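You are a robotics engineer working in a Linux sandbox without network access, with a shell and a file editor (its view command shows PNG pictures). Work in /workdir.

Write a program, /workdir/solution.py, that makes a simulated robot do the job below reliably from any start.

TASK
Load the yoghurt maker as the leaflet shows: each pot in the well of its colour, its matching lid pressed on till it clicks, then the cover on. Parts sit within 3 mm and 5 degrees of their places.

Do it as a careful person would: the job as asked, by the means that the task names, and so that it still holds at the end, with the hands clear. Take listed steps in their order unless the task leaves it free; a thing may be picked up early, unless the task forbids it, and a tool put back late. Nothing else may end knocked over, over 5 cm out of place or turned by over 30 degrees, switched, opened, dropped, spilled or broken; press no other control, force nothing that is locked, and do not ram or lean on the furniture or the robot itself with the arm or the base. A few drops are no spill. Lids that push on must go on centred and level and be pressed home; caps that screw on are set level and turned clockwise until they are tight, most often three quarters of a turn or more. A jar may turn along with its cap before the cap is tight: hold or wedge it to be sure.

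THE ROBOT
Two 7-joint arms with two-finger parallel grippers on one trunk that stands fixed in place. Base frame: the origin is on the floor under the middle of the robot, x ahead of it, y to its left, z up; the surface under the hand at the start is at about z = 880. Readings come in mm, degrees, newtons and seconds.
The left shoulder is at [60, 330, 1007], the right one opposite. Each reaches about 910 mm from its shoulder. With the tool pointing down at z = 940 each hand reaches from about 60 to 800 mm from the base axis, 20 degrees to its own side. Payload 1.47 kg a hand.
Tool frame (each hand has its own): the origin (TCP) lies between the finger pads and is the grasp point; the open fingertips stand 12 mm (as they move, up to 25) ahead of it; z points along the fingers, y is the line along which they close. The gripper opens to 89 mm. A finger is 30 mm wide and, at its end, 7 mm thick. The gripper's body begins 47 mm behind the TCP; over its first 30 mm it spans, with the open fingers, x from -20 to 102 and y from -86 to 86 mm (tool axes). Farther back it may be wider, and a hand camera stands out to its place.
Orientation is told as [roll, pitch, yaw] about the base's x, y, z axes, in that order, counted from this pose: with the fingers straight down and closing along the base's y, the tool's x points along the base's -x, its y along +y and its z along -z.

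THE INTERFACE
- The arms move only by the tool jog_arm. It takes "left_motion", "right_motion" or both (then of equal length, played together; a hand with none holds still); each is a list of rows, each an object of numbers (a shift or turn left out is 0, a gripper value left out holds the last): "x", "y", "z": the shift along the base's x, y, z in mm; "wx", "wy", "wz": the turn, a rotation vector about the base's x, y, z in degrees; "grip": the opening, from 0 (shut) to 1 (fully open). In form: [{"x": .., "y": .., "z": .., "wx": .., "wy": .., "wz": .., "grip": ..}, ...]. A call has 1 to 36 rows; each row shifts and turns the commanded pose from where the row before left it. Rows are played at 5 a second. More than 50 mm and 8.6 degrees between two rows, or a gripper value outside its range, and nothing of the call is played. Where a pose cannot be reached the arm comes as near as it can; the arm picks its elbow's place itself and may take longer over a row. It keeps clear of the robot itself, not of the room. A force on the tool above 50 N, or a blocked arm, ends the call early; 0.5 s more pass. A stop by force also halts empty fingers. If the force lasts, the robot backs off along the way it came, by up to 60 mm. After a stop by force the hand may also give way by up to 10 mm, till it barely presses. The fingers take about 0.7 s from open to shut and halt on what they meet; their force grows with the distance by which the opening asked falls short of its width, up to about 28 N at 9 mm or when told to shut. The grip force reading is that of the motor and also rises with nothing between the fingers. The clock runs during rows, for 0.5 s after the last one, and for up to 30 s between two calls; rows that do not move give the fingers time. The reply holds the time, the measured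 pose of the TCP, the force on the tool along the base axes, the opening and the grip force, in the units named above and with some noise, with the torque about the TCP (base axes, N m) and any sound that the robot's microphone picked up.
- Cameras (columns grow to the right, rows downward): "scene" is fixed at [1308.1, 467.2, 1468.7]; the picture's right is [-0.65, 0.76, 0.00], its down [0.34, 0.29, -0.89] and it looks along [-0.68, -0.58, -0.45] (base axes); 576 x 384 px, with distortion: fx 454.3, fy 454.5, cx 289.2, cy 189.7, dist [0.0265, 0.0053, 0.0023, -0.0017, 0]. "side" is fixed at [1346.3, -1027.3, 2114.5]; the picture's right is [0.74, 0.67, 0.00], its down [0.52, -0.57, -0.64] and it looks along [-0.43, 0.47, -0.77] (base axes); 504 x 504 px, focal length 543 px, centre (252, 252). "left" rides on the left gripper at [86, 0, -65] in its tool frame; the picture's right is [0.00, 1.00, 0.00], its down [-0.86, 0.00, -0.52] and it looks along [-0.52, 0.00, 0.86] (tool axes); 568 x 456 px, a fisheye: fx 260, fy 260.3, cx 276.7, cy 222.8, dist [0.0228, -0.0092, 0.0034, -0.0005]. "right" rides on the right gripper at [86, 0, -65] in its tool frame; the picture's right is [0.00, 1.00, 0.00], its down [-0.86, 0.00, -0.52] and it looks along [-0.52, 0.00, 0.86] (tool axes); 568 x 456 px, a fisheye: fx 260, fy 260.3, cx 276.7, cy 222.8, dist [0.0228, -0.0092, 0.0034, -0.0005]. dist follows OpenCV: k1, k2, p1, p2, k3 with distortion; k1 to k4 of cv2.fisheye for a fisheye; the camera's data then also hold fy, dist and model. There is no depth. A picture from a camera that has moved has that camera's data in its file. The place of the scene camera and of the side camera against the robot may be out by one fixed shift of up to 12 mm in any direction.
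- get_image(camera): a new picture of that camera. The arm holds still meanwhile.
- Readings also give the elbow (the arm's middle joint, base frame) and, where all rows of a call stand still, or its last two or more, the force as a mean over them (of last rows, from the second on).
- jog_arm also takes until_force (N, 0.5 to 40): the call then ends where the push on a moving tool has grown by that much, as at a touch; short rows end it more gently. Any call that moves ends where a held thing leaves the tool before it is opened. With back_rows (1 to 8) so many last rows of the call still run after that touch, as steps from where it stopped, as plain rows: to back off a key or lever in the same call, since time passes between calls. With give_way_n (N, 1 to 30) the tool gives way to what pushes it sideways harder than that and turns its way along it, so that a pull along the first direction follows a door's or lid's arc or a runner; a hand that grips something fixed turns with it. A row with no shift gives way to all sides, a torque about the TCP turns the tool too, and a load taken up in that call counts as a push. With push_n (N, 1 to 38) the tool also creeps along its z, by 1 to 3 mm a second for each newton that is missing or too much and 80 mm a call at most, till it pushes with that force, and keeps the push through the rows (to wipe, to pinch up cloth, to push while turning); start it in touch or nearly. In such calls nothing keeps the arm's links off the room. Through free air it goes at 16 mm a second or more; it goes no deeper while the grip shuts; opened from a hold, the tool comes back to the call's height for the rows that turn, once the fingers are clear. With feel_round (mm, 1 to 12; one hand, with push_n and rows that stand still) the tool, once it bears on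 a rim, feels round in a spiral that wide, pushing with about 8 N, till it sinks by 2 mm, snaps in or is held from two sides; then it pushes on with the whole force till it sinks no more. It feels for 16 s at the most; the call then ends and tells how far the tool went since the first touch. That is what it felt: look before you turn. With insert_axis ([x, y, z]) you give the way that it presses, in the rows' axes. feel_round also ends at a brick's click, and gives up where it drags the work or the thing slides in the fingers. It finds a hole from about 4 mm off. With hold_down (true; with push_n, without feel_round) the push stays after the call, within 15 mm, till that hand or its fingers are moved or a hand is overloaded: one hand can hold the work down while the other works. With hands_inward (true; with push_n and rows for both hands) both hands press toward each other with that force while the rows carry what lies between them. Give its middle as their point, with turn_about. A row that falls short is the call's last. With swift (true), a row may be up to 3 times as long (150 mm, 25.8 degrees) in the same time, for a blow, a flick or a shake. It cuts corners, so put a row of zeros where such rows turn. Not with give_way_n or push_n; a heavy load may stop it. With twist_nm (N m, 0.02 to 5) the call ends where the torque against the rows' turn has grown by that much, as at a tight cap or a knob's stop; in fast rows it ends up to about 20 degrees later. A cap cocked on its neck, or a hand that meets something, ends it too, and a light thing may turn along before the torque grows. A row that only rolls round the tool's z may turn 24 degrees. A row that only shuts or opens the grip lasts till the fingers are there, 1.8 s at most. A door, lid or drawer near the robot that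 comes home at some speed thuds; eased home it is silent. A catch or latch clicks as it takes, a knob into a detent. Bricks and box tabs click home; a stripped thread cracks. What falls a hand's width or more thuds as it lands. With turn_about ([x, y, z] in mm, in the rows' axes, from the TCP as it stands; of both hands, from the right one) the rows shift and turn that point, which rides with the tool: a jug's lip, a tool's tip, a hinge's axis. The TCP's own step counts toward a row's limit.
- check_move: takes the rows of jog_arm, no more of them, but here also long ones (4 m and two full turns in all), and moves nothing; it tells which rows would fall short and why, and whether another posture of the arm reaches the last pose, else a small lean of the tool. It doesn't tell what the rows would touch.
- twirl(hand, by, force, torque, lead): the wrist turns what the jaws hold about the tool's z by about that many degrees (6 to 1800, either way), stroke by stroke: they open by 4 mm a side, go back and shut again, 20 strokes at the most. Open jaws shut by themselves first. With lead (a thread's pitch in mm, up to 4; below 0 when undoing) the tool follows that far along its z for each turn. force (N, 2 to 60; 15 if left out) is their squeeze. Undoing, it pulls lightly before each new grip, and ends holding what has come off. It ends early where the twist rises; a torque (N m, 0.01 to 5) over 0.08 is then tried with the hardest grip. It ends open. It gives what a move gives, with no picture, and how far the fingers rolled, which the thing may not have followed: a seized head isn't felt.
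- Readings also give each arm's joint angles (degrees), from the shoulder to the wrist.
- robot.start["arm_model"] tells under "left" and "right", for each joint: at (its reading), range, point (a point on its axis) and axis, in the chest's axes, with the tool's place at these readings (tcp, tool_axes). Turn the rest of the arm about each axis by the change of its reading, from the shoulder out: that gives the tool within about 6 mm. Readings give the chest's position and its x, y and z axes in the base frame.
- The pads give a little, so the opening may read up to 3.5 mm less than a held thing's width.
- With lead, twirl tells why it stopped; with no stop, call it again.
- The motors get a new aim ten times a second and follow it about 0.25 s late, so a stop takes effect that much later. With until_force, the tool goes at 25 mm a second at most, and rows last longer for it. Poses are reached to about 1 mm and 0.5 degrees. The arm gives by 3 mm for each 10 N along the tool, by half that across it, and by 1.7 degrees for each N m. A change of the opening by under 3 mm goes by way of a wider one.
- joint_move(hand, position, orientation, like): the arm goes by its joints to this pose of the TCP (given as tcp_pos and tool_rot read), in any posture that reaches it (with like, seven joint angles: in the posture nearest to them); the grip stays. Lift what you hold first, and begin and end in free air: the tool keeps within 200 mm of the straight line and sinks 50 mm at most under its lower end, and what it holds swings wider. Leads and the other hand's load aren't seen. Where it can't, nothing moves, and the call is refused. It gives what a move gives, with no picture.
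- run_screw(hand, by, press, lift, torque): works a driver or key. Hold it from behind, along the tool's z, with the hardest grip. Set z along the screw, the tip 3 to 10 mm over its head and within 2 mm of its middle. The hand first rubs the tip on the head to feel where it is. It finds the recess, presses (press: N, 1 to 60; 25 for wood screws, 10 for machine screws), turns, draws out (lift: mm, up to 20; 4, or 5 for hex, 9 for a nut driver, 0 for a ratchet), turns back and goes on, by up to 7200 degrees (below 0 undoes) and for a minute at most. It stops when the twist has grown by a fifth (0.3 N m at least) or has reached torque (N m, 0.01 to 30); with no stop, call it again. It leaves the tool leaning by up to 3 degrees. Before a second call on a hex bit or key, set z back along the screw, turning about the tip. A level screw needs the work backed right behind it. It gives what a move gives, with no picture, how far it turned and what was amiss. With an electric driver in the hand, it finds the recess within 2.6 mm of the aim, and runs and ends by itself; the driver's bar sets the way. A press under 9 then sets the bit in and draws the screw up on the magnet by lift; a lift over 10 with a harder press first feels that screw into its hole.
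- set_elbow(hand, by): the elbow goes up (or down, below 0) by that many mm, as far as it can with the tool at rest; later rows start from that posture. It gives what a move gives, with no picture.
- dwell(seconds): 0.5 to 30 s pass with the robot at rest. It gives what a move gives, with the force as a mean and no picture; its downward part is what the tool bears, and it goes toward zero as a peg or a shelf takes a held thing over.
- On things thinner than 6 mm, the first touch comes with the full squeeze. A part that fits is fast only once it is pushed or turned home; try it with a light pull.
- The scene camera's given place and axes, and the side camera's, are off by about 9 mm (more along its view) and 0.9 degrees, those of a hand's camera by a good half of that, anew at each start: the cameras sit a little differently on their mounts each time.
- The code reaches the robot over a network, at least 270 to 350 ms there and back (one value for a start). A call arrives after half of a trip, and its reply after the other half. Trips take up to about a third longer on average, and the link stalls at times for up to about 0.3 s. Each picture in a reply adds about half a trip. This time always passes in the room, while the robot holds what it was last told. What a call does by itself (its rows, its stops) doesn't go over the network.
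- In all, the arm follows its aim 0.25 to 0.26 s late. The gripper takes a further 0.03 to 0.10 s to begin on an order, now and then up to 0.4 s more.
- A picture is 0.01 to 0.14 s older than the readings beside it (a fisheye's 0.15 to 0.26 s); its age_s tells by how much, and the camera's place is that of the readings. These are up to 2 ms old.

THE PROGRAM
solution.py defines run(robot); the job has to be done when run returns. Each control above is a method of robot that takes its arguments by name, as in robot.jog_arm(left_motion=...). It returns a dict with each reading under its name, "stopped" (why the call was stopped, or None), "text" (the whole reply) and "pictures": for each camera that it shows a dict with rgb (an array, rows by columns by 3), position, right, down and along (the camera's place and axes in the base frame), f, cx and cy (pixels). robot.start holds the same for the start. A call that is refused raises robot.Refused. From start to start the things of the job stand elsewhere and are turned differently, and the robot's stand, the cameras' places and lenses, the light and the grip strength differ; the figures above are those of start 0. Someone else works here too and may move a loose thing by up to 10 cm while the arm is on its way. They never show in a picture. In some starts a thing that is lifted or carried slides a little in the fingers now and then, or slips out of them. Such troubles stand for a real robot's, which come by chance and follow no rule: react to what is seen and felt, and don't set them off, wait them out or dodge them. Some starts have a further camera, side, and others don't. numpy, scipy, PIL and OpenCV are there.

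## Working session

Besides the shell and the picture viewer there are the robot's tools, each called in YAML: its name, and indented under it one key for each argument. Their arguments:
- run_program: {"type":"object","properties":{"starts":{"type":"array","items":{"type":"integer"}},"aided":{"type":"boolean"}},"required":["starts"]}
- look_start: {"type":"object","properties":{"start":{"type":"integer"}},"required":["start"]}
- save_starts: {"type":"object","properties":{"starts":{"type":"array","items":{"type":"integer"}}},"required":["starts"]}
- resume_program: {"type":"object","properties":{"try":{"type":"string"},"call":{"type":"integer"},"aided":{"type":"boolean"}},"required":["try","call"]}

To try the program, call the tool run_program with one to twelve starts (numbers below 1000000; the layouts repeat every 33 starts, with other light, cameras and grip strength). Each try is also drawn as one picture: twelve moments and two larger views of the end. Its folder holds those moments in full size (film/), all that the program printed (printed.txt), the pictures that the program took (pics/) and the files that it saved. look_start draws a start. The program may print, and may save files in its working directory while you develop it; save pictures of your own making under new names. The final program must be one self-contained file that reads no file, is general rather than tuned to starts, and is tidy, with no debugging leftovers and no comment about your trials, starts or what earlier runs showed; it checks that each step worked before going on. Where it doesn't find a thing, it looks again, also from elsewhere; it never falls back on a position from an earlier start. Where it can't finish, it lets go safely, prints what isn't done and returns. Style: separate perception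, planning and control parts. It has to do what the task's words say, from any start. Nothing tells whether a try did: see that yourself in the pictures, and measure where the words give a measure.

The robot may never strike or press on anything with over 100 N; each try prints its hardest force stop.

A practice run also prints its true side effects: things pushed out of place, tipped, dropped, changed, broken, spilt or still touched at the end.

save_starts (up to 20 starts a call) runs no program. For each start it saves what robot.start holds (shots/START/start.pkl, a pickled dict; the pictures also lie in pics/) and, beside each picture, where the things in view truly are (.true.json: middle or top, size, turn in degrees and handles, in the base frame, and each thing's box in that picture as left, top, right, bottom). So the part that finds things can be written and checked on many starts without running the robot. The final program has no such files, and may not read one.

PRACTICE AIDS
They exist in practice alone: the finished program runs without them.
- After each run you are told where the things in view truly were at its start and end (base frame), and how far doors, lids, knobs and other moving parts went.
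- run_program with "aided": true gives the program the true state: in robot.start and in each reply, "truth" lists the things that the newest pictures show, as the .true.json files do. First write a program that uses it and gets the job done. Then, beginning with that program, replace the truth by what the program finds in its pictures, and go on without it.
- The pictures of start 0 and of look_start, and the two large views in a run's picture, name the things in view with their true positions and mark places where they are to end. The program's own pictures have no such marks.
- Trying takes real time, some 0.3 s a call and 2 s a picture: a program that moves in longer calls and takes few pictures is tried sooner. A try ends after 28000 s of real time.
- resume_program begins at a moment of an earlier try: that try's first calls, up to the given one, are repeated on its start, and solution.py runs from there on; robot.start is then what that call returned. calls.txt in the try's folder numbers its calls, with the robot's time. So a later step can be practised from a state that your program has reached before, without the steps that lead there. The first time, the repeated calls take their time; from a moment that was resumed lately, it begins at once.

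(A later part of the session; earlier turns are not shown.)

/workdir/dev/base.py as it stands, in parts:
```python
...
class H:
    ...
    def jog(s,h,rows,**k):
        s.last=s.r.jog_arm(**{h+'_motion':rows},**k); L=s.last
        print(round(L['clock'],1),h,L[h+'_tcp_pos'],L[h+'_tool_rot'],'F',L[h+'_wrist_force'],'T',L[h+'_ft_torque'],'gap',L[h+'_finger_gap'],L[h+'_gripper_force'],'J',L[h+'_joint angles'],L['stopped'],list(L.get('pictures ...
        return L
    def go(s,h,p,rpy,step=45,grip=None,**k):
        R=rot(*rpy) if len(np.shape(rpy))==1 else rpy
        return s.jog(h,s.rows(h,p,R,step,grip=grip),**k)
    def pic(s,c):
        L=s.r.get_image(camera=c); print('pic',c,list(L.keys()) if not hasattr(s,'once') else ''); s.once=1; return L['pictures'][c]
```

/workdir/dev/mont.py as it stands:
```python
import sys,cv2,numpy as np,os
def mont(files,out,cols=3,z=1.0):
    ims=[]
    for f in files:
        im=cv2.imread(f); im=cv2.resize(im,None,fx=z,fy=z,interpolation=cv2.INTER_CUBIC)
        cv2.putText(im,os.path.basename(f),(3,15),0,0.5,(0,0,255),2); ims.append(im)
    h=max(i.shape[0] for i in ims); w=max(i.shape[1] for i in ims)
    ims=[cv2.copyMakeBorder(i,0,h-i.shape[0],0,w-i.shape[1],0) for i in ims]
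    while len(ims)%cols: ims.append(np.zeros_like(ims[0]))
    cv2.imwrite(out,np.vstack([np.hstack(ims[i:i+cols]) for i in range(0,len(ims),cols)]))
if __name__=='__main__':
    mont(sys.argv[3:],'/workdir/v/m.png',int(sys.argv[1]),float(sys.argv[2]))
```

View /workdir/v/a.png

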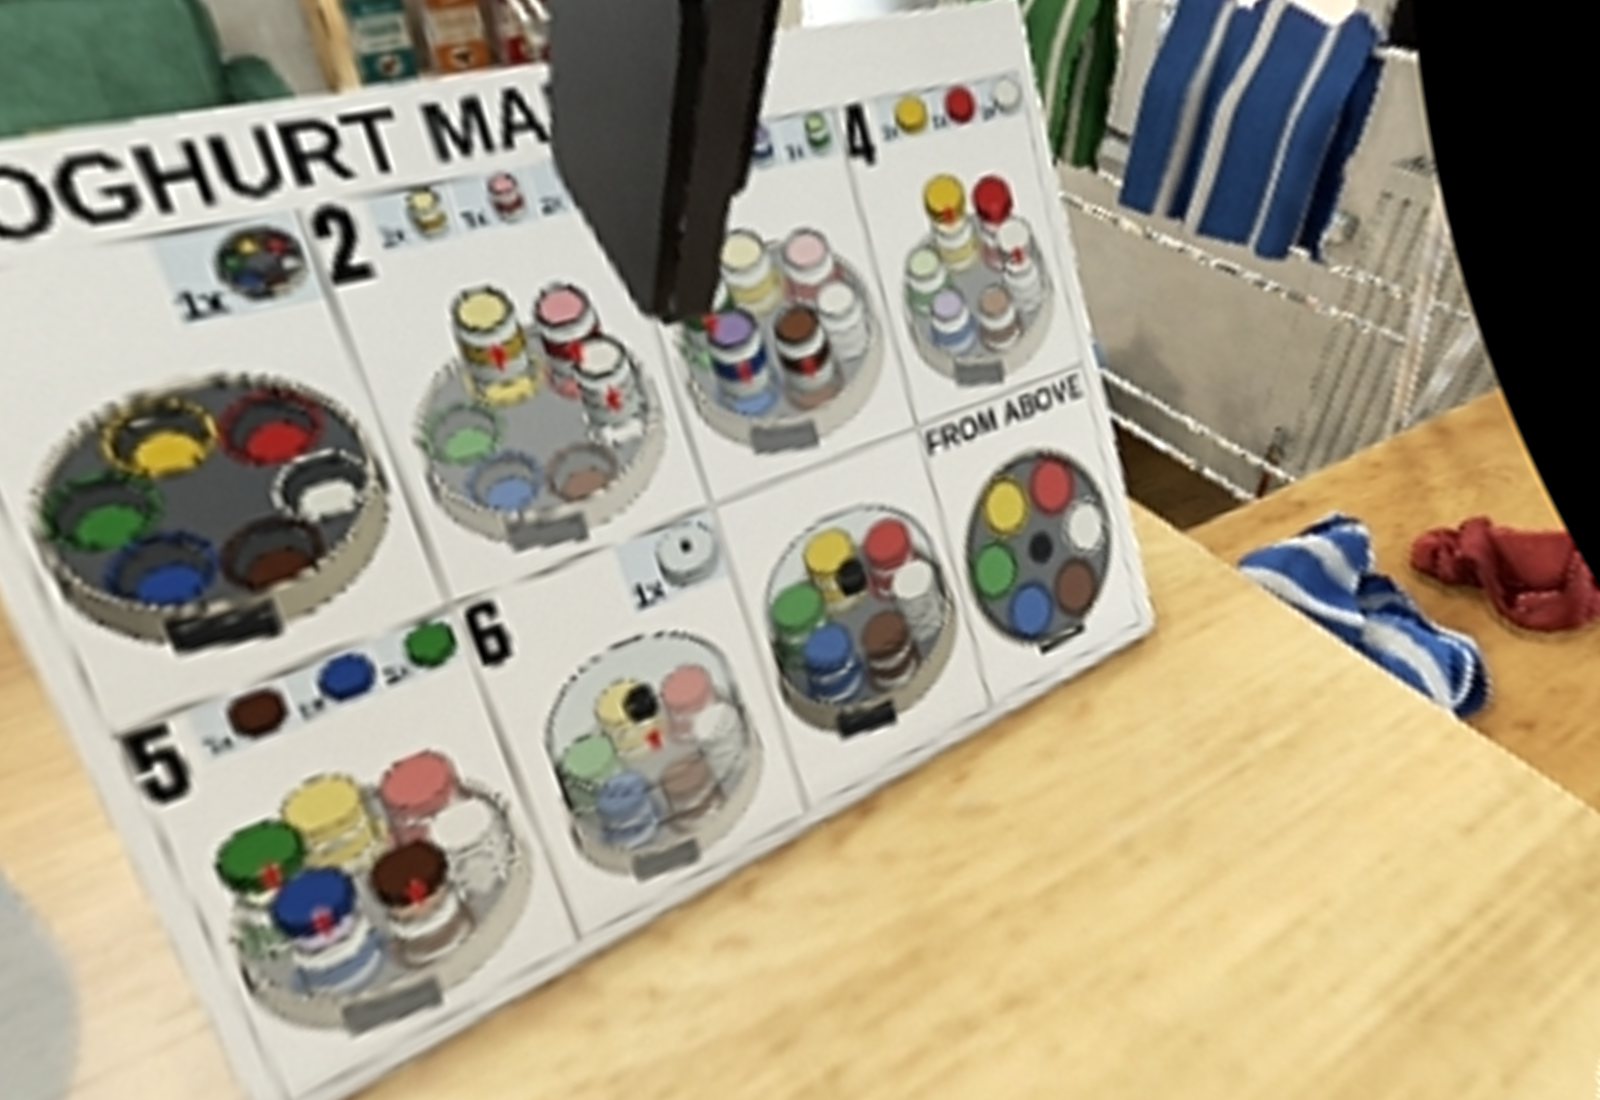

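View /workdir/v/m.png

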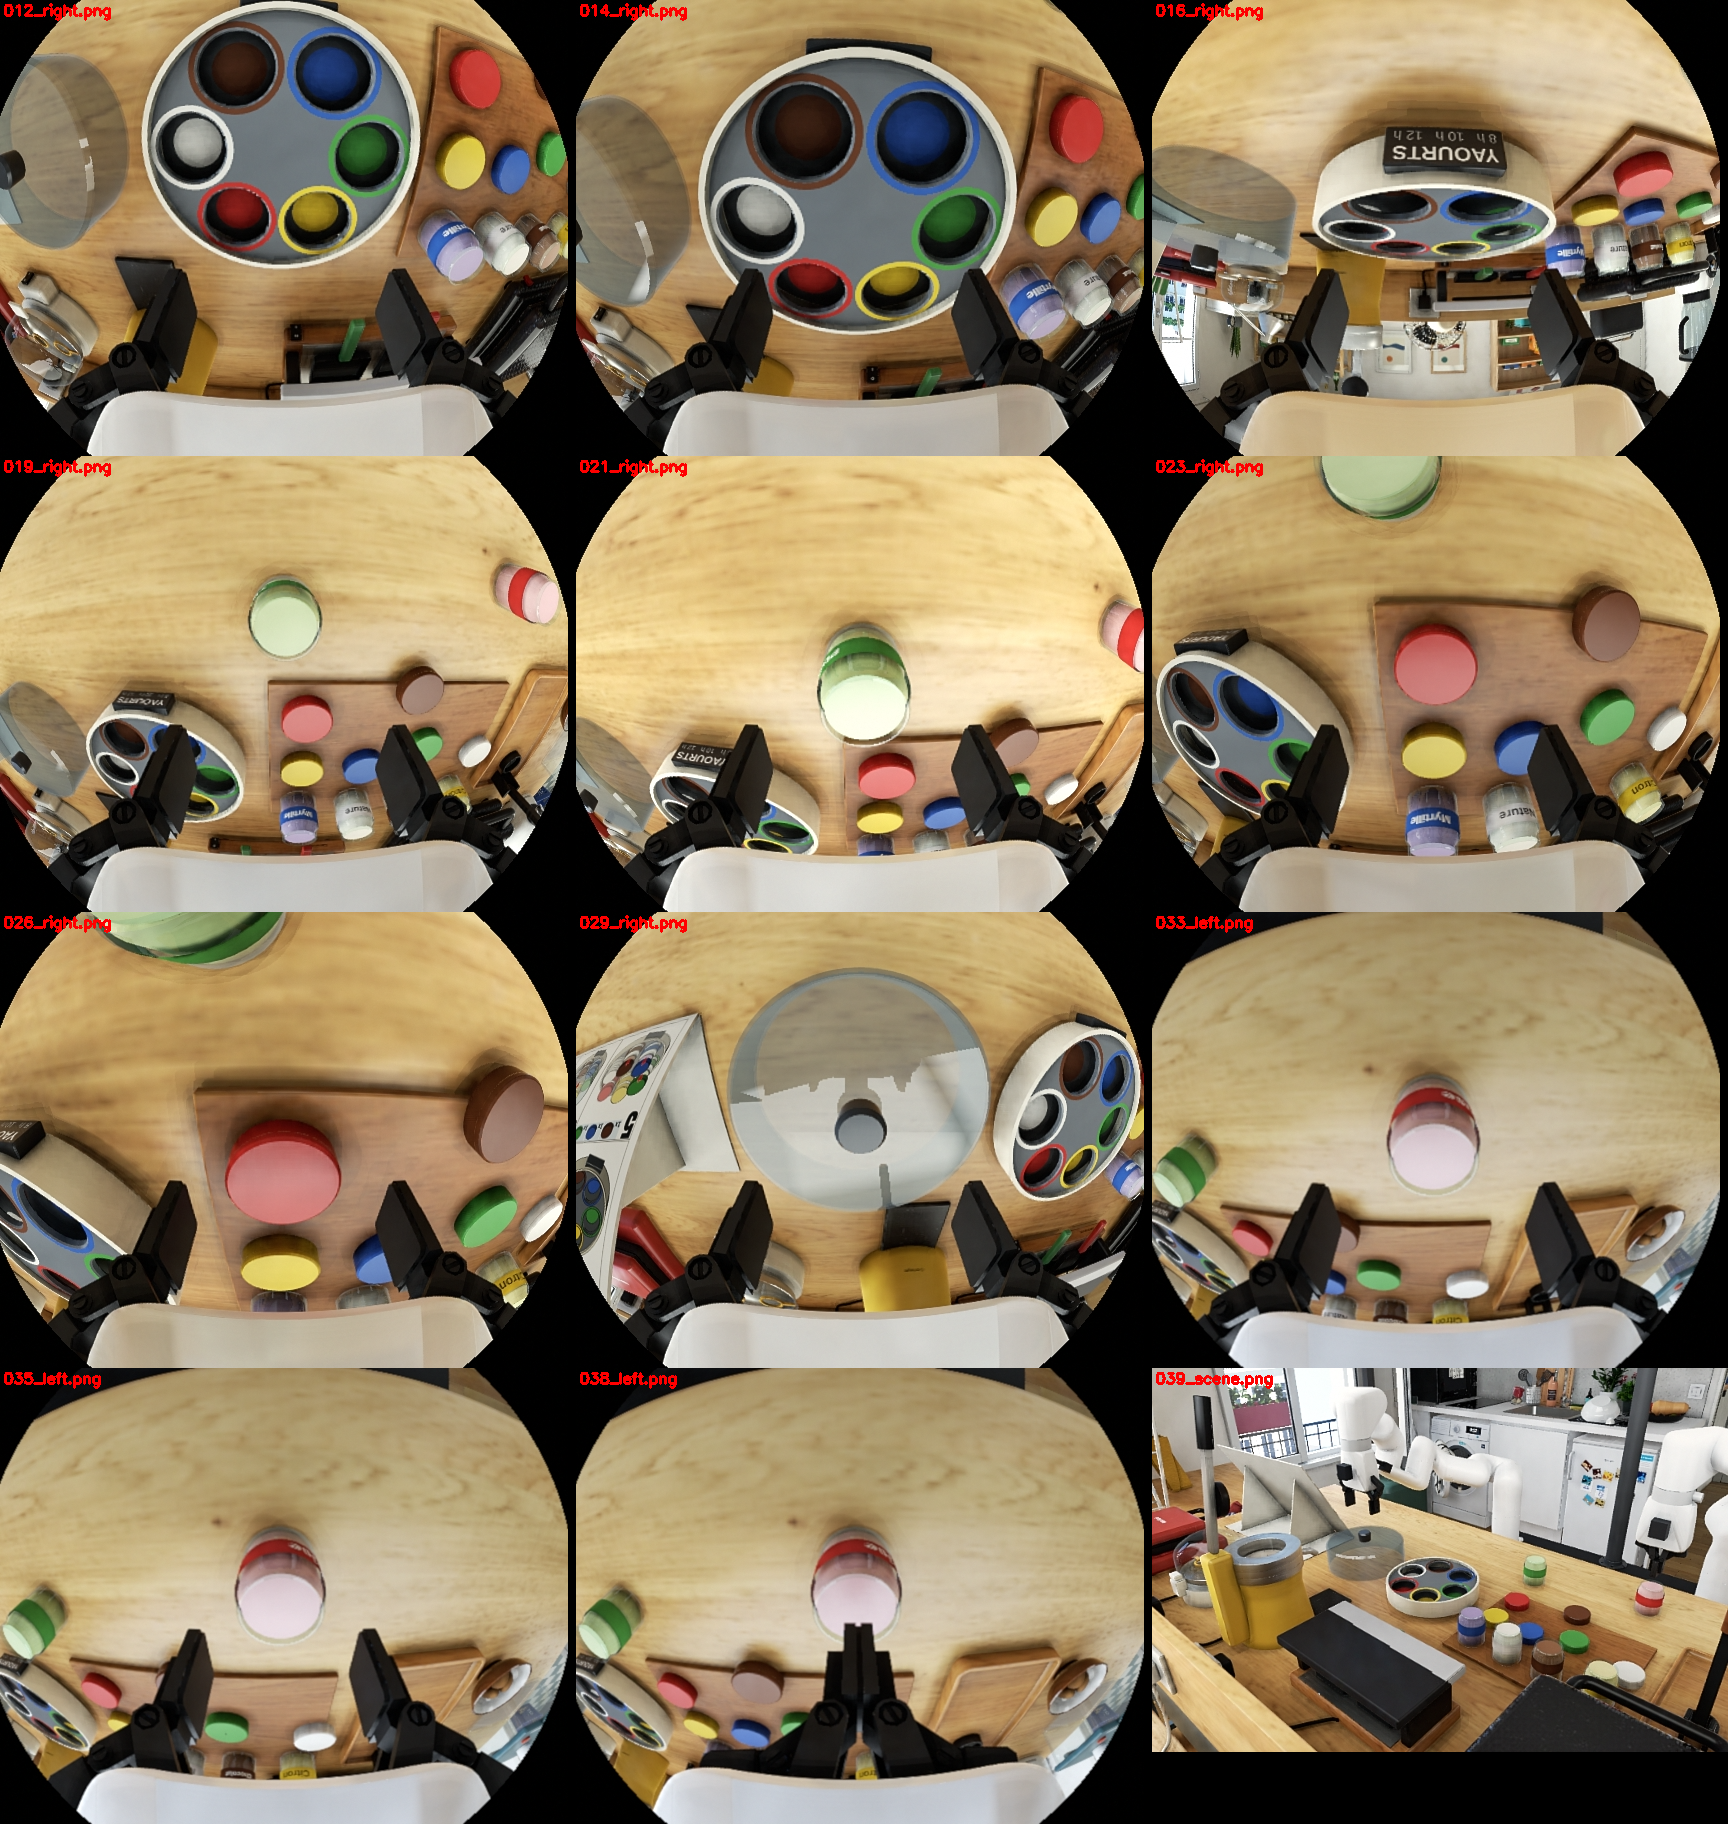

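```bash
cd /workdir; cat > /tmp/a.py <<'E'
import sys; sys.path.insert(0,'dev')
from geo import *
P='runs/003_start0/pics/'
a=cv2.imread(P+'014_right.png')[20:350,100:460]; a=cv2.resize(a,None,fx=3,fy=3,interpolation=cv2.INTER_CUBIC)
b=cv2.imread(P+'021_right.png')[150:315,220:360]; b=cv2.resize(b,None,fx=3,fy=3,interpolation=cv2.INTER_CUBIC)
c=cv2.imread(P+'019_right.png')[60:225,428:568]; c=cv2.resize(c,None,fx=3,fy=3,interpolation=cv2.INTER_CUBIC)
cv2.imwrite('v/a.png',np.hstack([a,np.vstack([b,c])]))
E
python3 /tmp/a.py
```

```text
(no output)
```

View /workdir/v/a.png

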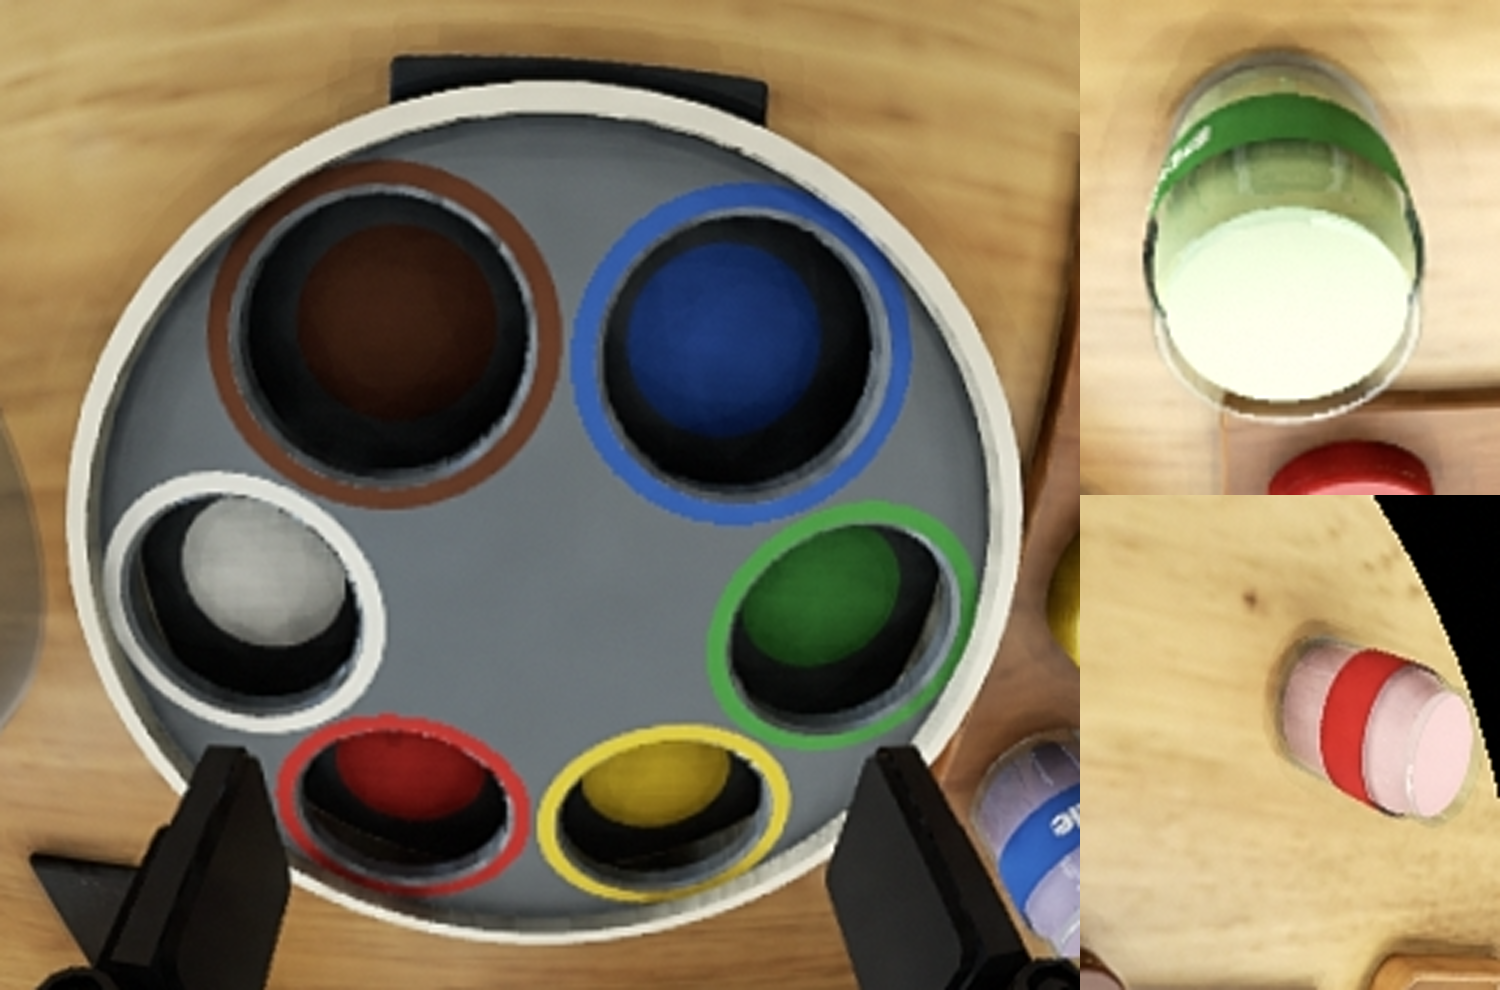

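```bash
cd /workdir; cat dev/base.py > solution.py; cat >> solution.py <<'E'
def run(robot):
    h=H(robot)
    M=np.array([603,-184.])
    def look(yaw,z,back=40):
        d=np.array([np.cos(np.radians(yaw)),np.sin(np.radians(yaw))])
        h.go('right',(*(M+d*back),z),(0,0,yaw)); h.pic('right')
    look(0,1050); look(0,990,60); look(-45,1030); look(-90,1030); look(-135,1030); look(-180,1030); look(-180,1100,0); look(-90,1100,0); look(0,1130,0)
    # touches, fingers shut
    h.go('right',(603,-184,1000),(0,0,0),grip=0.)
    h.jog('right',[dict(grip=0.)])
    h.jog('right',[dict(z=-5)]*16,until_force=3)
    h.jog('right',[dict(z=0)]*3)
    h.jog('right',[dict(z=30)]*2)
    h.go('right',(603+61,-184+33,960),(0,0,0))
    h.jog('right',[dict(z=-5)]*16,until_force=3)
    h.jog('right',[dict(z=0)]*3)
    h.jog('right',[dict(z=30)]*3)
    h.go('right',(400,-250,1000),(0,0,0))
    h.go('right',(400,-250,930),(0,0,0))
    h.jog('right',[dict(z=-5)]*16,until_force=3)
    h.jog('right',[dict(z=0)]*3)
    h.jog('right',[dict(z=30)]*3)
    print('small steps')
    for k in [1,1,1,1,-1,-1,-1,-1,.5,.5,.5,.5]:
        h.jog('right',[dict(x=k)])
    h.jog('right',[dict(x=0)]*3)
    for k in [40,-40,40,-40]:
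        h.jog('right',[dict(y=k)]*2); h.jog('right',[dict(y=0)]*2)
    # pot from the side
    h.go('right',(397,-200,1000),(0,0,60),grip=1.)
    h.go('right',(397,-25-90,960),(0,-25,60)); h.pic('right')
    h.go('right',(397-30,-25-50,990),(0,-25,60)); h.pic('right')
    h.go('right',(397,-100,1050),(0,0,0))
    h.go('right',(450,-60,1100),(0,0,0),grip=0.65)
    # gripper seen by the other hand
    h.go('left',(420,160,1120),(0,-50,-90)); h.pic('left')
    h.go('right',(450,-60,1100),(0,0,-90)); h.pic('left')
    h.go('right',(450,-60,1100),(0,0,-90),grip=1.); h.pic('left')
    h.go('left',(400,250,1200),(0,0,0)); h.go('left',(450,330,1200),(0,-20,10)); h.pic('left')
    h.go('left',(450,200,1100),(0,-20,30)); h.pic('left')
E
```

```text
(no output)
```

run_program:
  starts: [0]

```text
start 0: the program ran to its end; ended at 101 s after 71 calls; force stops 0; side effects: none; picture: runs/004_start0/film.png
truly, at the start (base frame, mm): yoghurt maker middle [603.0, -184.0, 905.0], turned -92.0 degrees; plain yoghurt pot middle [697.0, 89.0, 925.0], turned -92.0 degrees; strawberry yoghurt pot middle [349.0, 239.0, 916.0], turned -144.0 degrees; lemon yoghurt pot middle [691.0, 271.0, 925.0], turned -78.0 degrees; pistachio yoghurt pot middle [397.0, -25.0, 916.0], turned -14.0 degrees; blueberry yoghurt pot middle [697.0, 3.0, 925.0], turned -83.0 degrees; chocolate yoghurt pot middle [697.0, 175.0, 925.0], turned -101.0 degrees; yoghurt maker cover middle [591.0, -444.0, 927.0], turned -84.0 degrees; white pot lid middle [604.0, 290.0, 897.0], turned -33.0 degrees; red pot lid middle [523.0, 3.0, 897.0], turned 90.0 degrees; yellow pot lid middle [610.0, 3.0, 897.0], turned 90.0 degrees; green pot lid middle [577.0, 172.0, 897.0], turned 22.0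 degrees; blue pot lid middle [610.0, 89.0, 897.0], turned 90.0 degrees; brown pot lid middle [485.0, 134.0, 897.0], turned -135.0 degrees; reamer middle [920.0, -360.0, 1051.0], turned to 0.0 degrees (shut 0.0, open 90.0); citrus press middle [891.0, -360.0, 988.0], turned -90.0 degrees
truly, at the end (base frame, mm): yoghurt maker middle [603.0, -184.0, 905.0], turned -92.0 degrees; plain yoghurt pot middle [697.0, 89.0, 925.0], turned -92.0 degrees; strawberry yoghurt pot middle [349.0, 239.0, 916.0], turned -144.0 degrees; lemon yoghurt pot middle [691.0, 271.0, 925.0], turned -78.0 degrees; pistachio yoghurt pot middle [420.0, 22.0, 916.0], turned -16.0 degrees; blueberry yoghurt pot middle [697.0, 3.0, 925.0], turned -83.0 degrees; chocolate yoghurt pot middle [697.0, 175.0, 925.0], turned -101.0 degrees; yoghurt maker cover middle [591.0, -444.0, 927.0], turned -84.0 degrees; white pot lid middle [604.0, 290.0, 897.0], turned -33.0 degrees; red pot lid middle [523.0, 3.0, 897.0], turned 90.0 degrees; yellow pot lid middle [610.0, 3.0, 897.0], turned 90.0 degrees; green pot lid middle [577.0, 172.0, 897.0], turned 22.0 degrees; blue pot lid middle [610.0, 89.0, 897.0], turned 90.0 degrees; brown pot lid middle [485.0, 134.0, 897.0], turned -135.0 degrees; yoghurt pot board middle [610.0, 132.0, 884.0], turned -90.0 degrees; lever middle [662.0, 420.0, 1069.0], turned to 0.1 degrees (shut 0.0, open 85.0)
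truly, parts that move: reamer turns from 0 (shut) to 90 (open) degrees: 0 at the start, 0 to 0 on the way, 0 at the end; switch turns from -7 (shut) to 7 (open) degrees: -7 at the start, -7 to -7 on the way, -7 at the end; second upper bench drawer from the left slides from 0 (shut) to 405 (open) mm: 0 at the start, 0 to 0 on the way, 0 at the end; lever turns from 0 (shut) to 85 (open) degrees: 0.1 at the start, 0.1 to 0.1 on the way, 0.1 at the end
]
pic right 
82.1 right [397.4, -98.9, 1049.5] [0.2, -0.2, -0.2] F [-0.1, -0.8, -0.5] T [-0.01, 0.01, 0.02] gap 88.7 0.1 J [118.2, -42.2, -60.9, 115.4, -36.1, 88.4, -113.8] None [] ["right joints allow a turn about the tool's z of: [310.0, -80.0]"]
83.5 right [450.5, -59.3, 1100.5] [-0.2, 0.2, 0.0] F [-0.5, 0.1, 0.0] T [-0.01, -0.02, 0.02] gap 58.1 0.2 J [137.6, -33.1, -77.9, 93.1, -32.3, 94.2, -120.5] None [] ["right joints allow a turn about the tool's z of: [360.0, -70.0]"]
86.8 left [405.8, 167.3, 1140.1] [-5.8, -42.8, -72.2] F [-0.4, -0.3, -1.3] T [0.01, -0.01, -0.03] gap 88.7 0.1 J [127.4, -105.2, -33.6, 125.6, -62.6, 100.6, -175.4] stopped in row 13 (left hand): the arm was blocked; the commanded pose is now the measured one [] ['left hand out of reach, approached as far as the arm can: row 12 (row 12: joint 2, 7 at its end (1 is at the shoulder); short by 5.0 mm and 3.0 degrees)', "left joints allow a turn about the tool's z of: [0.0, -360.0]", 'the left forearm leant on something, up to 77 N', 'stops so far: 1', 'stopped in row 13 (left hand): the arm was blocked; the commanded pose is now the measured one']
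pic left 
90.5 right [451.1, -60.3, 1100.5] [-0.2, 0.0, -90.0] F [0.1, -0.4, -0.1] T [-0.02, -0.02, 0.0] gap 58.1 0.0 J [127.6, -10.6, -85.6, 95.0, -10.5, 86.0, -47.2] None [] ["right joints allow a turn about the tool's z of: [270.0, -160.0]", 'the left forearm leant on something, up to 16 N', 'stops so far: 1']
pic left 
92.1 right [450.0, -59.0, 1099.4] [-0.1, 0.0, -90.0] F [0.0, -0.4, 0.0] T [-0.01, -0.04, 0.0] gap 88.9 0.1 J [127.5, -10.5, -85.4, 95.2, -10.4, 85.8, -47.0] None [] ["right joints allow a turn about the tool's z of: [230.0, -160.0]", 'stops so far: 1']
pic left 
95.7 left [399.5, 250.3, 1199.7] [0.4, 0.1, -0.1] F [-0.4, 0.1, 0.1] T [0.01, 0.01, 0.01] gap 88.7 0.1 J [118.3, -55.4, -43.5, 92.2, -44.0, 125.5, -119.0] None [] ["left joints allow a turn about the tool's z of: [80.0, -340.0]", 'stops so far: 1']
97.8 left [450.8, 329.5, 1200.4] [-0.2, -19.9, 9.6] F [0.3, -1.1, -0.5] T [0.0, 0.03, -0.01] gap 88.7 0.0 J [106.5, -65.4, -36.1, 105.3, -63.3, 118.1, -120.7] None [] ["left joints allow a turn about the tool's z of: [60.0, -330.0]", 'stops so far: 1']
pic left 
100.8 left [449.7, 199.3, 1098.7] [-0.1, -20.0, 30.5] F [0.0, 0.5, 0.5] T [0.02, -0.03, -0.02] gap 88.7 0.0 J [115.5, -55.4, -50.1, 116.6, -60.8, 105.6, -83.7] None [] ["left joints allow a turn about the tool's z of: [100.0, -280.0]", 'stops so far: 1']
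pic left
```

```bash
cd /workdir; R=$(ls -d runs/* | tail -1); cut -c1-230 $R/printed.txt | sed 's/\["right joints allow.*//; s/\["left joints allow.*//' | grep -v ^pic; ls $R/pics/*.png
```

```text
1.6 right [640.0, -182.9, 1051.1] [0.0, 0.1, -0.2] F [-0.1, 0.6, 0.7] T [0.02, 0.06, -0.01] gap 88.7 0.1 J [153.6, -45.6, -104.9, 65.9, -44.0, 96.9, -143.6] None [] 
3.4 right [665.0, -185.5, 988.7] [0.0, 0.0, -0.1] F [0.6, 0.3, -0.1] T [0.0, 0.03, -0.01] gap 88.7 0.0 J [154.1, -51.1, -107.3, 68.5, -48.0, 90.8, -143.2] None [] 
5.9 right [632.1, -211.8, 1030.3] [0.1, -0.2, -44.6] F [0.2, 0.0, -0.4] T [0.0, 0.01, 0.0] gap 88.7 0.0 J [145.8, -40.1, -108.1, 76.4, -38.0, 89.0, -102.1] None [] 
8.4 right [603.4, -223.8, 1030.0] [-0.1, -0.1, -90.2] F [0.4, 0.4, 0.4] T [0.0, -0.02, -0.02] gap 88.7 0.1 J [139.5, -29.9, -111.2, 86.3, -27.9, 82.9, -60.7] None [] 
11.0 right [574.4, -212.6, 1029.9] [0.2, 0.0, -135.2] F [-0.1, 0.6, 0.9] T [0.0, -0.02, -0.04] gap 88.7 0.1 J [138.7, -18.6, -116.4, 94.4, -17.2, 77.6, -19.9] None [] 
13.7 right [562.3, -184.1, 1030.8] [-0.3, 0.2, -179.7] F [0.2, 0.3, -1.6] T [0.01, 0.01, 0.01] gap 88.7 0.0 J [144.9, -14.7, -121.9, 95.9, -12.6, 76.2, 24.8] None [] 
15.6 right [603.9, -183.1, 1101.4] [-0.1, 0.0, 179.9] F [0.4, 0.2, 0.3] T [-0.02, 0.01, -0.01] gap 88.7 0.1 J [158.2, -27.0, -125.8, 69.4, -21.6, 93.7, 27.8] None [] 
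19.3 right [602.5, -185.0, 1097.4] [0.2, 0.2, -89.9] F [0.9, -0.4, 0.4] T [-0.02, 0.02, -0.01] gap 88.7 0.1 J [149.4, -33.5, -108.9, 70.7, -31.7, 95.8, -56.8] None [] 
23.1 right [602.4, -184.2, 1130.7] [0.2, -0.1, 0.0] F [0.2, 0.4, 0.1] T [0.03, 0.01, -0.02] gap 88.7 0.1 J [152.6, -42.6, -95.8, 60.0, -44.9, 107.8, -142.4] None [] 
25.1 right [601.9, -183.8, 1001.9] [-0.3, 0.0, -0.2] F [-0.1, 0.2, 1.4] T [-0.04, 0.0, -0.01] gap 0.1 22.8 J [139.6, -46.7, -95.2, 86.6, -46.8, 88.8, -136.2] None [] 
26.1 right [601.5, -183.5, 1001.4] [-0.3, 0.0, -0.2] F [0.4, -0.4, -0.1] T [-0.01, 0.03, 0.01] gap 0.1 22.3 J [139.4, -46.7, -95.1, 86.9, -46.7, 88.6, -136.2] None [] 
29.4 right [602.5, -183.7, 948.3] [-0.3, 0.0, -0.2] F [-0.5, 0.2, 0.4] T [-0.02, 0.04, 0.01] gap 0.1 22.7 J [138.4, -49.9, -97.5, 92.8, -50.1, 82.7, -134.1] stopped in row 12 (right hand): the force on the tool changed by as much 
30.8 right [602.6, -183.6, 948.3] [-0.3, 0.0, -0.2] F [-0.1, 0.0, 0.1] T [0.0, 0.0, -0.04] gap 0.1 22.3 J [138.4, -49.9, -97.5, 92.8, -50.1, 82.7, -134.1] None [] 
32.0 right [602.7, -182.5, 1008.3] [-0.1, -0.2, -0.1] F [0.3, -0.2, -0.4] T [0.0, 0.01, 0.03] gap 0.1 22.7 J [139.9, -46.8, -94.7, 85.7, -46.9, 89.5, -136.4] None [] 
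33.3 right [664.3, -151.0, 961.9] [0.0, 0.2, 0.0] F [0.5, 0.1, -0.1] T [-0.03, 0.02, 0.0] gap 0.1 22.8 J [157.3, -55.6, -105.4, 68.6, -52.5, 90.3, -138.8] None [] 
35.8 right [663.5, -151.1, 928.4] [-0.1, 0.0, 0.0] F [0.6, 0.0, 0.0] T [0.0, 0.01, -0.02] gap 0.1 22.3 J [155.3, -57.4, -105.8, 73.4, -54.3, 86.2, -137.2] stopped in row 9 (right hand): the force on the tool changed by as much as 
37.3 right [662.9, -152.2, 928.4] [-0.1, 0.0, 0.0] F [0.1, -0.1, 0.6] T [-0.04, 0.01, 0.0] gap 0.1 22.9 J [155.0, -57.3, -105.7, 73.7, -54.3, 86.2, -137.2] None [] 
38.7 right [665.0, -153.3, 1019.1] [0.0, 0.0, -0.1] F [0.3, -0.6, -0.3] T [0.04, 0.06, 0.02] gap 0.1 22.8 J [161.6, -53.5, -104.3, 58.6, -51.9, 98.1, -141.6] None [] 
41.0 right [398.7, -248.3, 997.4] [0.0, -0.2, 0.0] F [0.0, 0.0, 0.3] T [-0.02, -0.06, 0.01] gap 0.1 22.4 J [90.6, -55.7, -54.9, 132.4, -42.8, 88.2, -126.5] None [] 
42.2 right [400.0, -249.4, 931.0] [-0.2, 0.1, 0.0] F [0.7, 0.2, 0.0] T [0.01, -0.01, 0.0] gap 0.1 22.8 J [90.7, -56.3, -63.0, 139.7, -48.9, 79.9, -125.2] None [] 
44.6 right [399.6, -250.2, 904.2] [-0.1, 0.0, 0.0] F [0.7, 0.0, 0.5] T [-0.02, -0.04, 0.01] gap 0.1 22.6 J [90.6, -55.8, -66.7, 142.4, -51.7, 75.9, -124.7] stopped in row 8 (right hand): the force on the tool changed by as much as
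46.0 right [399.6, -250.2, 904.2] [-0.1, 0.0, 0.0] F [0.5, 0.2, -0.1] T [-0.01, 0.02, 0.01] gap 0.1 22.6 J [90.6, -55.8, -66.7, 142.4, -51.7, 75.9, -124.7] None [] 
47.4 right [400.8, -248.2, 994.5] [0.0, -0.1, 0.0] F [-0.4, 0.0, -0.2] T [0.0, 0.0, 0.04] gap 0.1 22.7 J [90.6, -55.1, -55.6, 132.4, -42.6, 87.4, -127.0] None [] 
small steps
48.5 right [402.7, -248.3, 994.3] [-0.1, 0.0, 0.0] F [1.2, 0.1, -0.2] T [-0.01, -0.02, 0.06] gap 0.1 22.3 J [90.8, -54.8, -55.9, 132.1, -42.7, 87.4, -127.1] None [] 
49.5 right [403.0, -249.2, 994.0] [-0.1, 0.0, 0.0] F [0.3, -0.3, -0.6] T [0.0, 0.05, -0.03] gap 0.1 23.3 J [90.8, -54.8, -56.0, 132.0, -42.7, 87.4, -127.2] None [] 
50.6 right [402.9, -249.2, 994.0] [-0.1, 0.0, 0.0] F [-0.2, 0.1, -0.4] T [-0.03, -0.03, 0.01] gap 0.1 22.5 J [90.8, -54.8, -56.0, 132.0, -42.7, 87.4, -127.2] None [] 
51.6 right [404.5, -249.1, 994.2] [-0.1, 0.0, 0.0] F [0.0, -0.3, -0.1] T [-0.02, -0.04, 0.04] gap 0.1 23.2 J [90.9, -54.7, -56.2, 131.8, -42.8, 87.4, -127.4] None [] 
52.7 right [402.8, -249.0, 993.9] [-0.1, 0.0, 0.0] F [0.1, -0.1, -0.2] T [0.0, -0.02, 0.02] gap 0.1 22.4 J [90.8, -54.8, -56.0, 132.0, -42.7, 87.4, -127.3] None [] 
53.7 right [402.6, -249.8, 994.1] [-0.1, 0.0, 0.0] F [0.1, 0.3, -0.1] T [-0.01, 0.06, 0.02] gap 0.1 22.5 J [90.6, -54.9, -55.8, 132.2, -42.7, 87.5, -127.3] None [] 
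54.8 right [400.5, -249.8, 994.3] [-0.1, 0.0, 0.0] F [-0.1, -1.0, 0.5] T [0.02, 0.0, 0.02] gap 0.1 23.3 J [90.4, -55.0, -55.6, 132.4, -42.6, 87.5, -127.2] None [] 
55.8 right [399.4, -249.4, 994.0] [-0.1, 0.0, 0.0] F [0.4, -0.5, -0.3] T [-0.03, 0.02, 0.01] gap 0.1 22.7 J [90.2, -55.2, -55.4, 132.6, -42.5, 87.6, -127.1] None [] 
56.8 right [400.8, -249.6, 994.0] [-0.1, 0.0, 0.0] F [-0.9, 0.4, -0.3] T [0.03, 0.0, 0.01] gap 0.1 22.9 J [90.4, -55.0, -55.6, 132.4, -42.6, 87.5, -127.2] None [] 
57.9 right [400.7, -249.6, 993.9] [-0.1, 0.0, 0.0] F [0.0, -0.1, 0.4] T [0.02, 0.0, -0.03] gap 0.1 22.4 J [90.4, -55.0, -55.6, 132.4, -42.6, 87.5, -127.2] None [] 
58.9 right [400.8, -249.6, 993.9] [-0.1, 0.0, 0.0] F [-0.2, -0.3, 0.7] T [0.03, 0.02, -0.03] gap 0.1 22.7 J [90.4, -55.0, -55.6, 132.4, -42.6, 87.5, -127.2] None [] 
60.0 right [402.3, -249.7, 994.1] [-0.1, 0.0, 0.0] F [-0.4, -0.1, 0.3] T [0.0, 0.0, 0.01] gap 0.1 22.4 J [90.5, -54.9, -55.8, 132.1, -42.6, 87.4, -127.3] None [] 
61.4 right [402.2, -249.7, 994.0] [-0.1, 0.0, 0.0] F [-0.5, 0.1, -0.1] T [0.03, -0.03, 0.0] gap 0.1 22.6 J [90.5, -54.9, -55.8, 132.2, -42.6, 87.4, -127.3] None [] 
63.4 right [402.3, -169.4, 993.4] [-0.1, 0.0, 0.0] F [-0.5, 0.0, -1.1] T [0.01, -0.02, -0.03] gap 0.1 23.0 J [102.2, -46.1, -59.3, 128.4, -38.8, 81.9, -120.6] None [] 
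65.4 right [401.6, -168.4, 993.7] [-0.1, 0.0, 0.0] F [0.3, -0.1, -0.1] T [-0.01, 0.0, 0.02] gap 0.1 22.5 J [102.3, -46.1, -59.2, 128.5, -38.7, 81.9, -120.5] None [] 
66.8 right [401.9, -251.2, 993.8] [-0.1, 0.2, 0.1] F [0.3, -0.4, 0.2] T [-0.02, 0.06, 0.01] gap 0.1 22.7 J [90.5, -55.0, -55.9, 132.2, -42.6, 87.7, -127.5] None [] 
68.1 right [401.8, -251.1, 993.6] [-0.2, 0.3, 0.1] F [0.5, 0.2, -0.6] T [-0.01, -0.01, -0.01] gap 0.1 22.3 J [90.5, -54.9, -56.0, 132.1, -42.6, 87.7, -127.5] None [] 
69.3 right [402.0, -171.5, 993.3] [-0.3, 0.4, 0.0] F [0.2, 0.3, 0.2] T [0.02, 0.02, -0.01] gap 0.1 22.3 J [102.2, -46.1, -59.4, 128.4, -38.6, 82.3, -120.8] None [] 
70.6 right [401.7, -171.7, 993.2] [-0.2, 0.3, 0.1] F [0.4, 0.2, -1.0] T [0.01, -0.01, 0.02] gap 0.1 22.5 J [102.0, -46.3, -59.2, 128.5, -38.7, 82.2, -120.9] None [] 
71.8 right [401.5, -251.6, 992.7] [0.0, 0.2, 0.1] F [-1.0, 0.5, -0.6] T [-0.01, -0.01, 0.0] gap 0.1 22.2 J [90.5, -55.5, -56.0, 132.4, -42.9, 87.8, -127.4] None [] 
73.1 right [401.8, -251.9, 992.9] [-0.2, 0.3, 0.1] F [0.6, -0.9, -0.2] T [-0.03, 0.04, -0.03] gap 0.1 23.0 J [90.6, -55.3, -56.0, 132.2, -42.9, 87.9, -127.4] None [] 
75.5 right [397.0, -198.1, 1001.6] [0.1, 0.0, 60.0] F [-0.3, -0.3, 0.3] T [0.02, -0.02, -0.01] gap 88.7 0.1 J [108.6, -63.9, -57.4, 128.2, -49.5, 96.2, -173.0] None [] 
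77.2 right [397.4, -113.6, 959.8] [-0.3, -24.8, 60.1] F [0.2, 0.3, 0.9] T [-0.01, -0.03, 0.03] gap 88.7 0.1 J [105.8, -75.6, -63.6, 145.8, -67.4, 68.3, -163.2] None [] 
78.9 right [367.3, -78.3, 990.3] [0.2, -25.1, 59.9] F [-1.5, -0.1, 0.6] T [0.0, 0.01, -0.01] gap 88.7 0.1 J [111.1, -72.3, -57.8, 144.7, -63.4, 69.3, -156.6] None [] 
82.1 right [397.4, -98.9, 1049.5] [0.2, -0.2, -0.2] F [-0.1, -0.8, -0.5] T [-0.01, 0.01, 0.02] gap 88.7 0.1 J [118.2, -42.2, -60.9, 115.4, -36.1, 88.4, -113.8] None [] 
83.5 right [450.5, -59.3, 1100.5] [-0.2, 0.2, 0.0] F [-0.5, 0.1, 0.0] T [-0.01, -0.02, 0.02] gap 58.1 0.2 J [137.6, -33.1, -77.9, 93.1, -32.3, 94.2, -120.5] None [] 
86.8 left [405.8, 167.3, 1140.1] [-5.8, -42.8, -72.2] F [-0.4, -0.3, -1.3] T [0.01, -0.01, -0.03] gap 88.7 0.1 J [127.4, -105.2, -33.6, 125.6, -62.6, 100.6, -175.4] stopped in row 13 (left hand): the arm was blocked; the commanded
90.5 right [451.1, -60.3, 1100.5] [-0.2, 0.0, -90.0] F [0.1, -0.4, -0.1] T [-0.02, -0.02, 0.0] gap 58.1 0.0 J [127.6, -10.6, -85.6, 95.0, -10.5, 86.0, -47.2] None [] 
92.1 right [450.0, -59.0, 1099.4] [-0.1, 0.0, -90.0] F [0.0, -0.4, 0.0] T [-0.01, -0.04, 0.0] gap 88.9 0.1 J [127.5, -10.5, -85.4, 95.2, -10.4, 85.8, -47.0] None [] 
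95.7 left [399.5, 250.3, 1199.7] [0.4, 0.1, -0.1] F [-0.4, 0.1, 0.1] T [0.01, 0.01, 0.01] gap 88.7 0.1 J [118.3, -55.4, -43.5, 92.2, -44.0, 125.5, -119.0] None [] 
97.8 left [450.8, 329.5, 1200.4] [-0.2, -19.9, 9.6] F [0.3, -1.1, -0.5] T [0.0, 0.03, -0.01] gap 88.7 0.0 J [106.5, -65.4, -36.1, 105.3, -63.3, 118.1, -120.7] None [] 
100.8 left [449.7, 199.3, 1098.7] [-0.1, -20.0, 30.5] F [0.0, 0.5, 0.5] T [0.02, -0.03, -0.02] gap 88.7 0.0 J [115.5, -55.4, -50.1, 116.6, -60.8, 105.6, -83.7] None [] 
runs/004_start0/pics/000_left.png
runs/004_start0/pics/000_right.png
runs/004_start0/pics/000_scene.png
runs/004_start0/pics/000_side.png
runs/004_start0/pics/002_right.png
runs/004_start0/pics/004_right.png
runs/004_start0/pics/007_right.png
runs/004_start0/pics/009_right.png
runs/004_start0/pics/011_right.png
runs/004_start0/pics/014_right.png
runs/004_start0/pics/016_right.png
runs/004_start0/pics/019_right.png
runs/004_start0/pics/021_right.png
runs/004_start0/pics/068_right.png
runs/004_start0/pics/071_right.png
runs/004_start0/pics/076_left.png
runs/004_start0/pics/078_left.png
runs/004_start0/pics/081_left.png
runs/004_start0/pics/085_left.png
runs/004_start0/pics/087_left.png
```

```bash
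cd /workdir/runs/004_start0/pics; python3 ../../../dev/mont.py 3 1.1 068_right.png 071_right.png 076_left.png 078_left.png 081_left.png 085_left.png 087_left.png ../film/09*.png ../film/10*.png; grep -n "jog" ../calls.txt | tail -9; ls ../film
```

```text
57:57 78.9 s jog_arm
59:59 82.1 s jog_arm
60:60 83.5 s jog_arm
61:61 86.8 s jog_arm
63:63 90.5 s jog_arm
65:65 92.1 s jog_arm
67:67 95.7 s jog_arm
68:68 97.8 s jog_arm
70:70 100.8 s jog_arm
00_0s.png
01_12s.png
02_20s.png
03_31s.png
04_37s.png
05_51s.png
06_56s.png
07_67s.png
08_73s.png
09_87s.png
10_92s.png
11_101s.png
```

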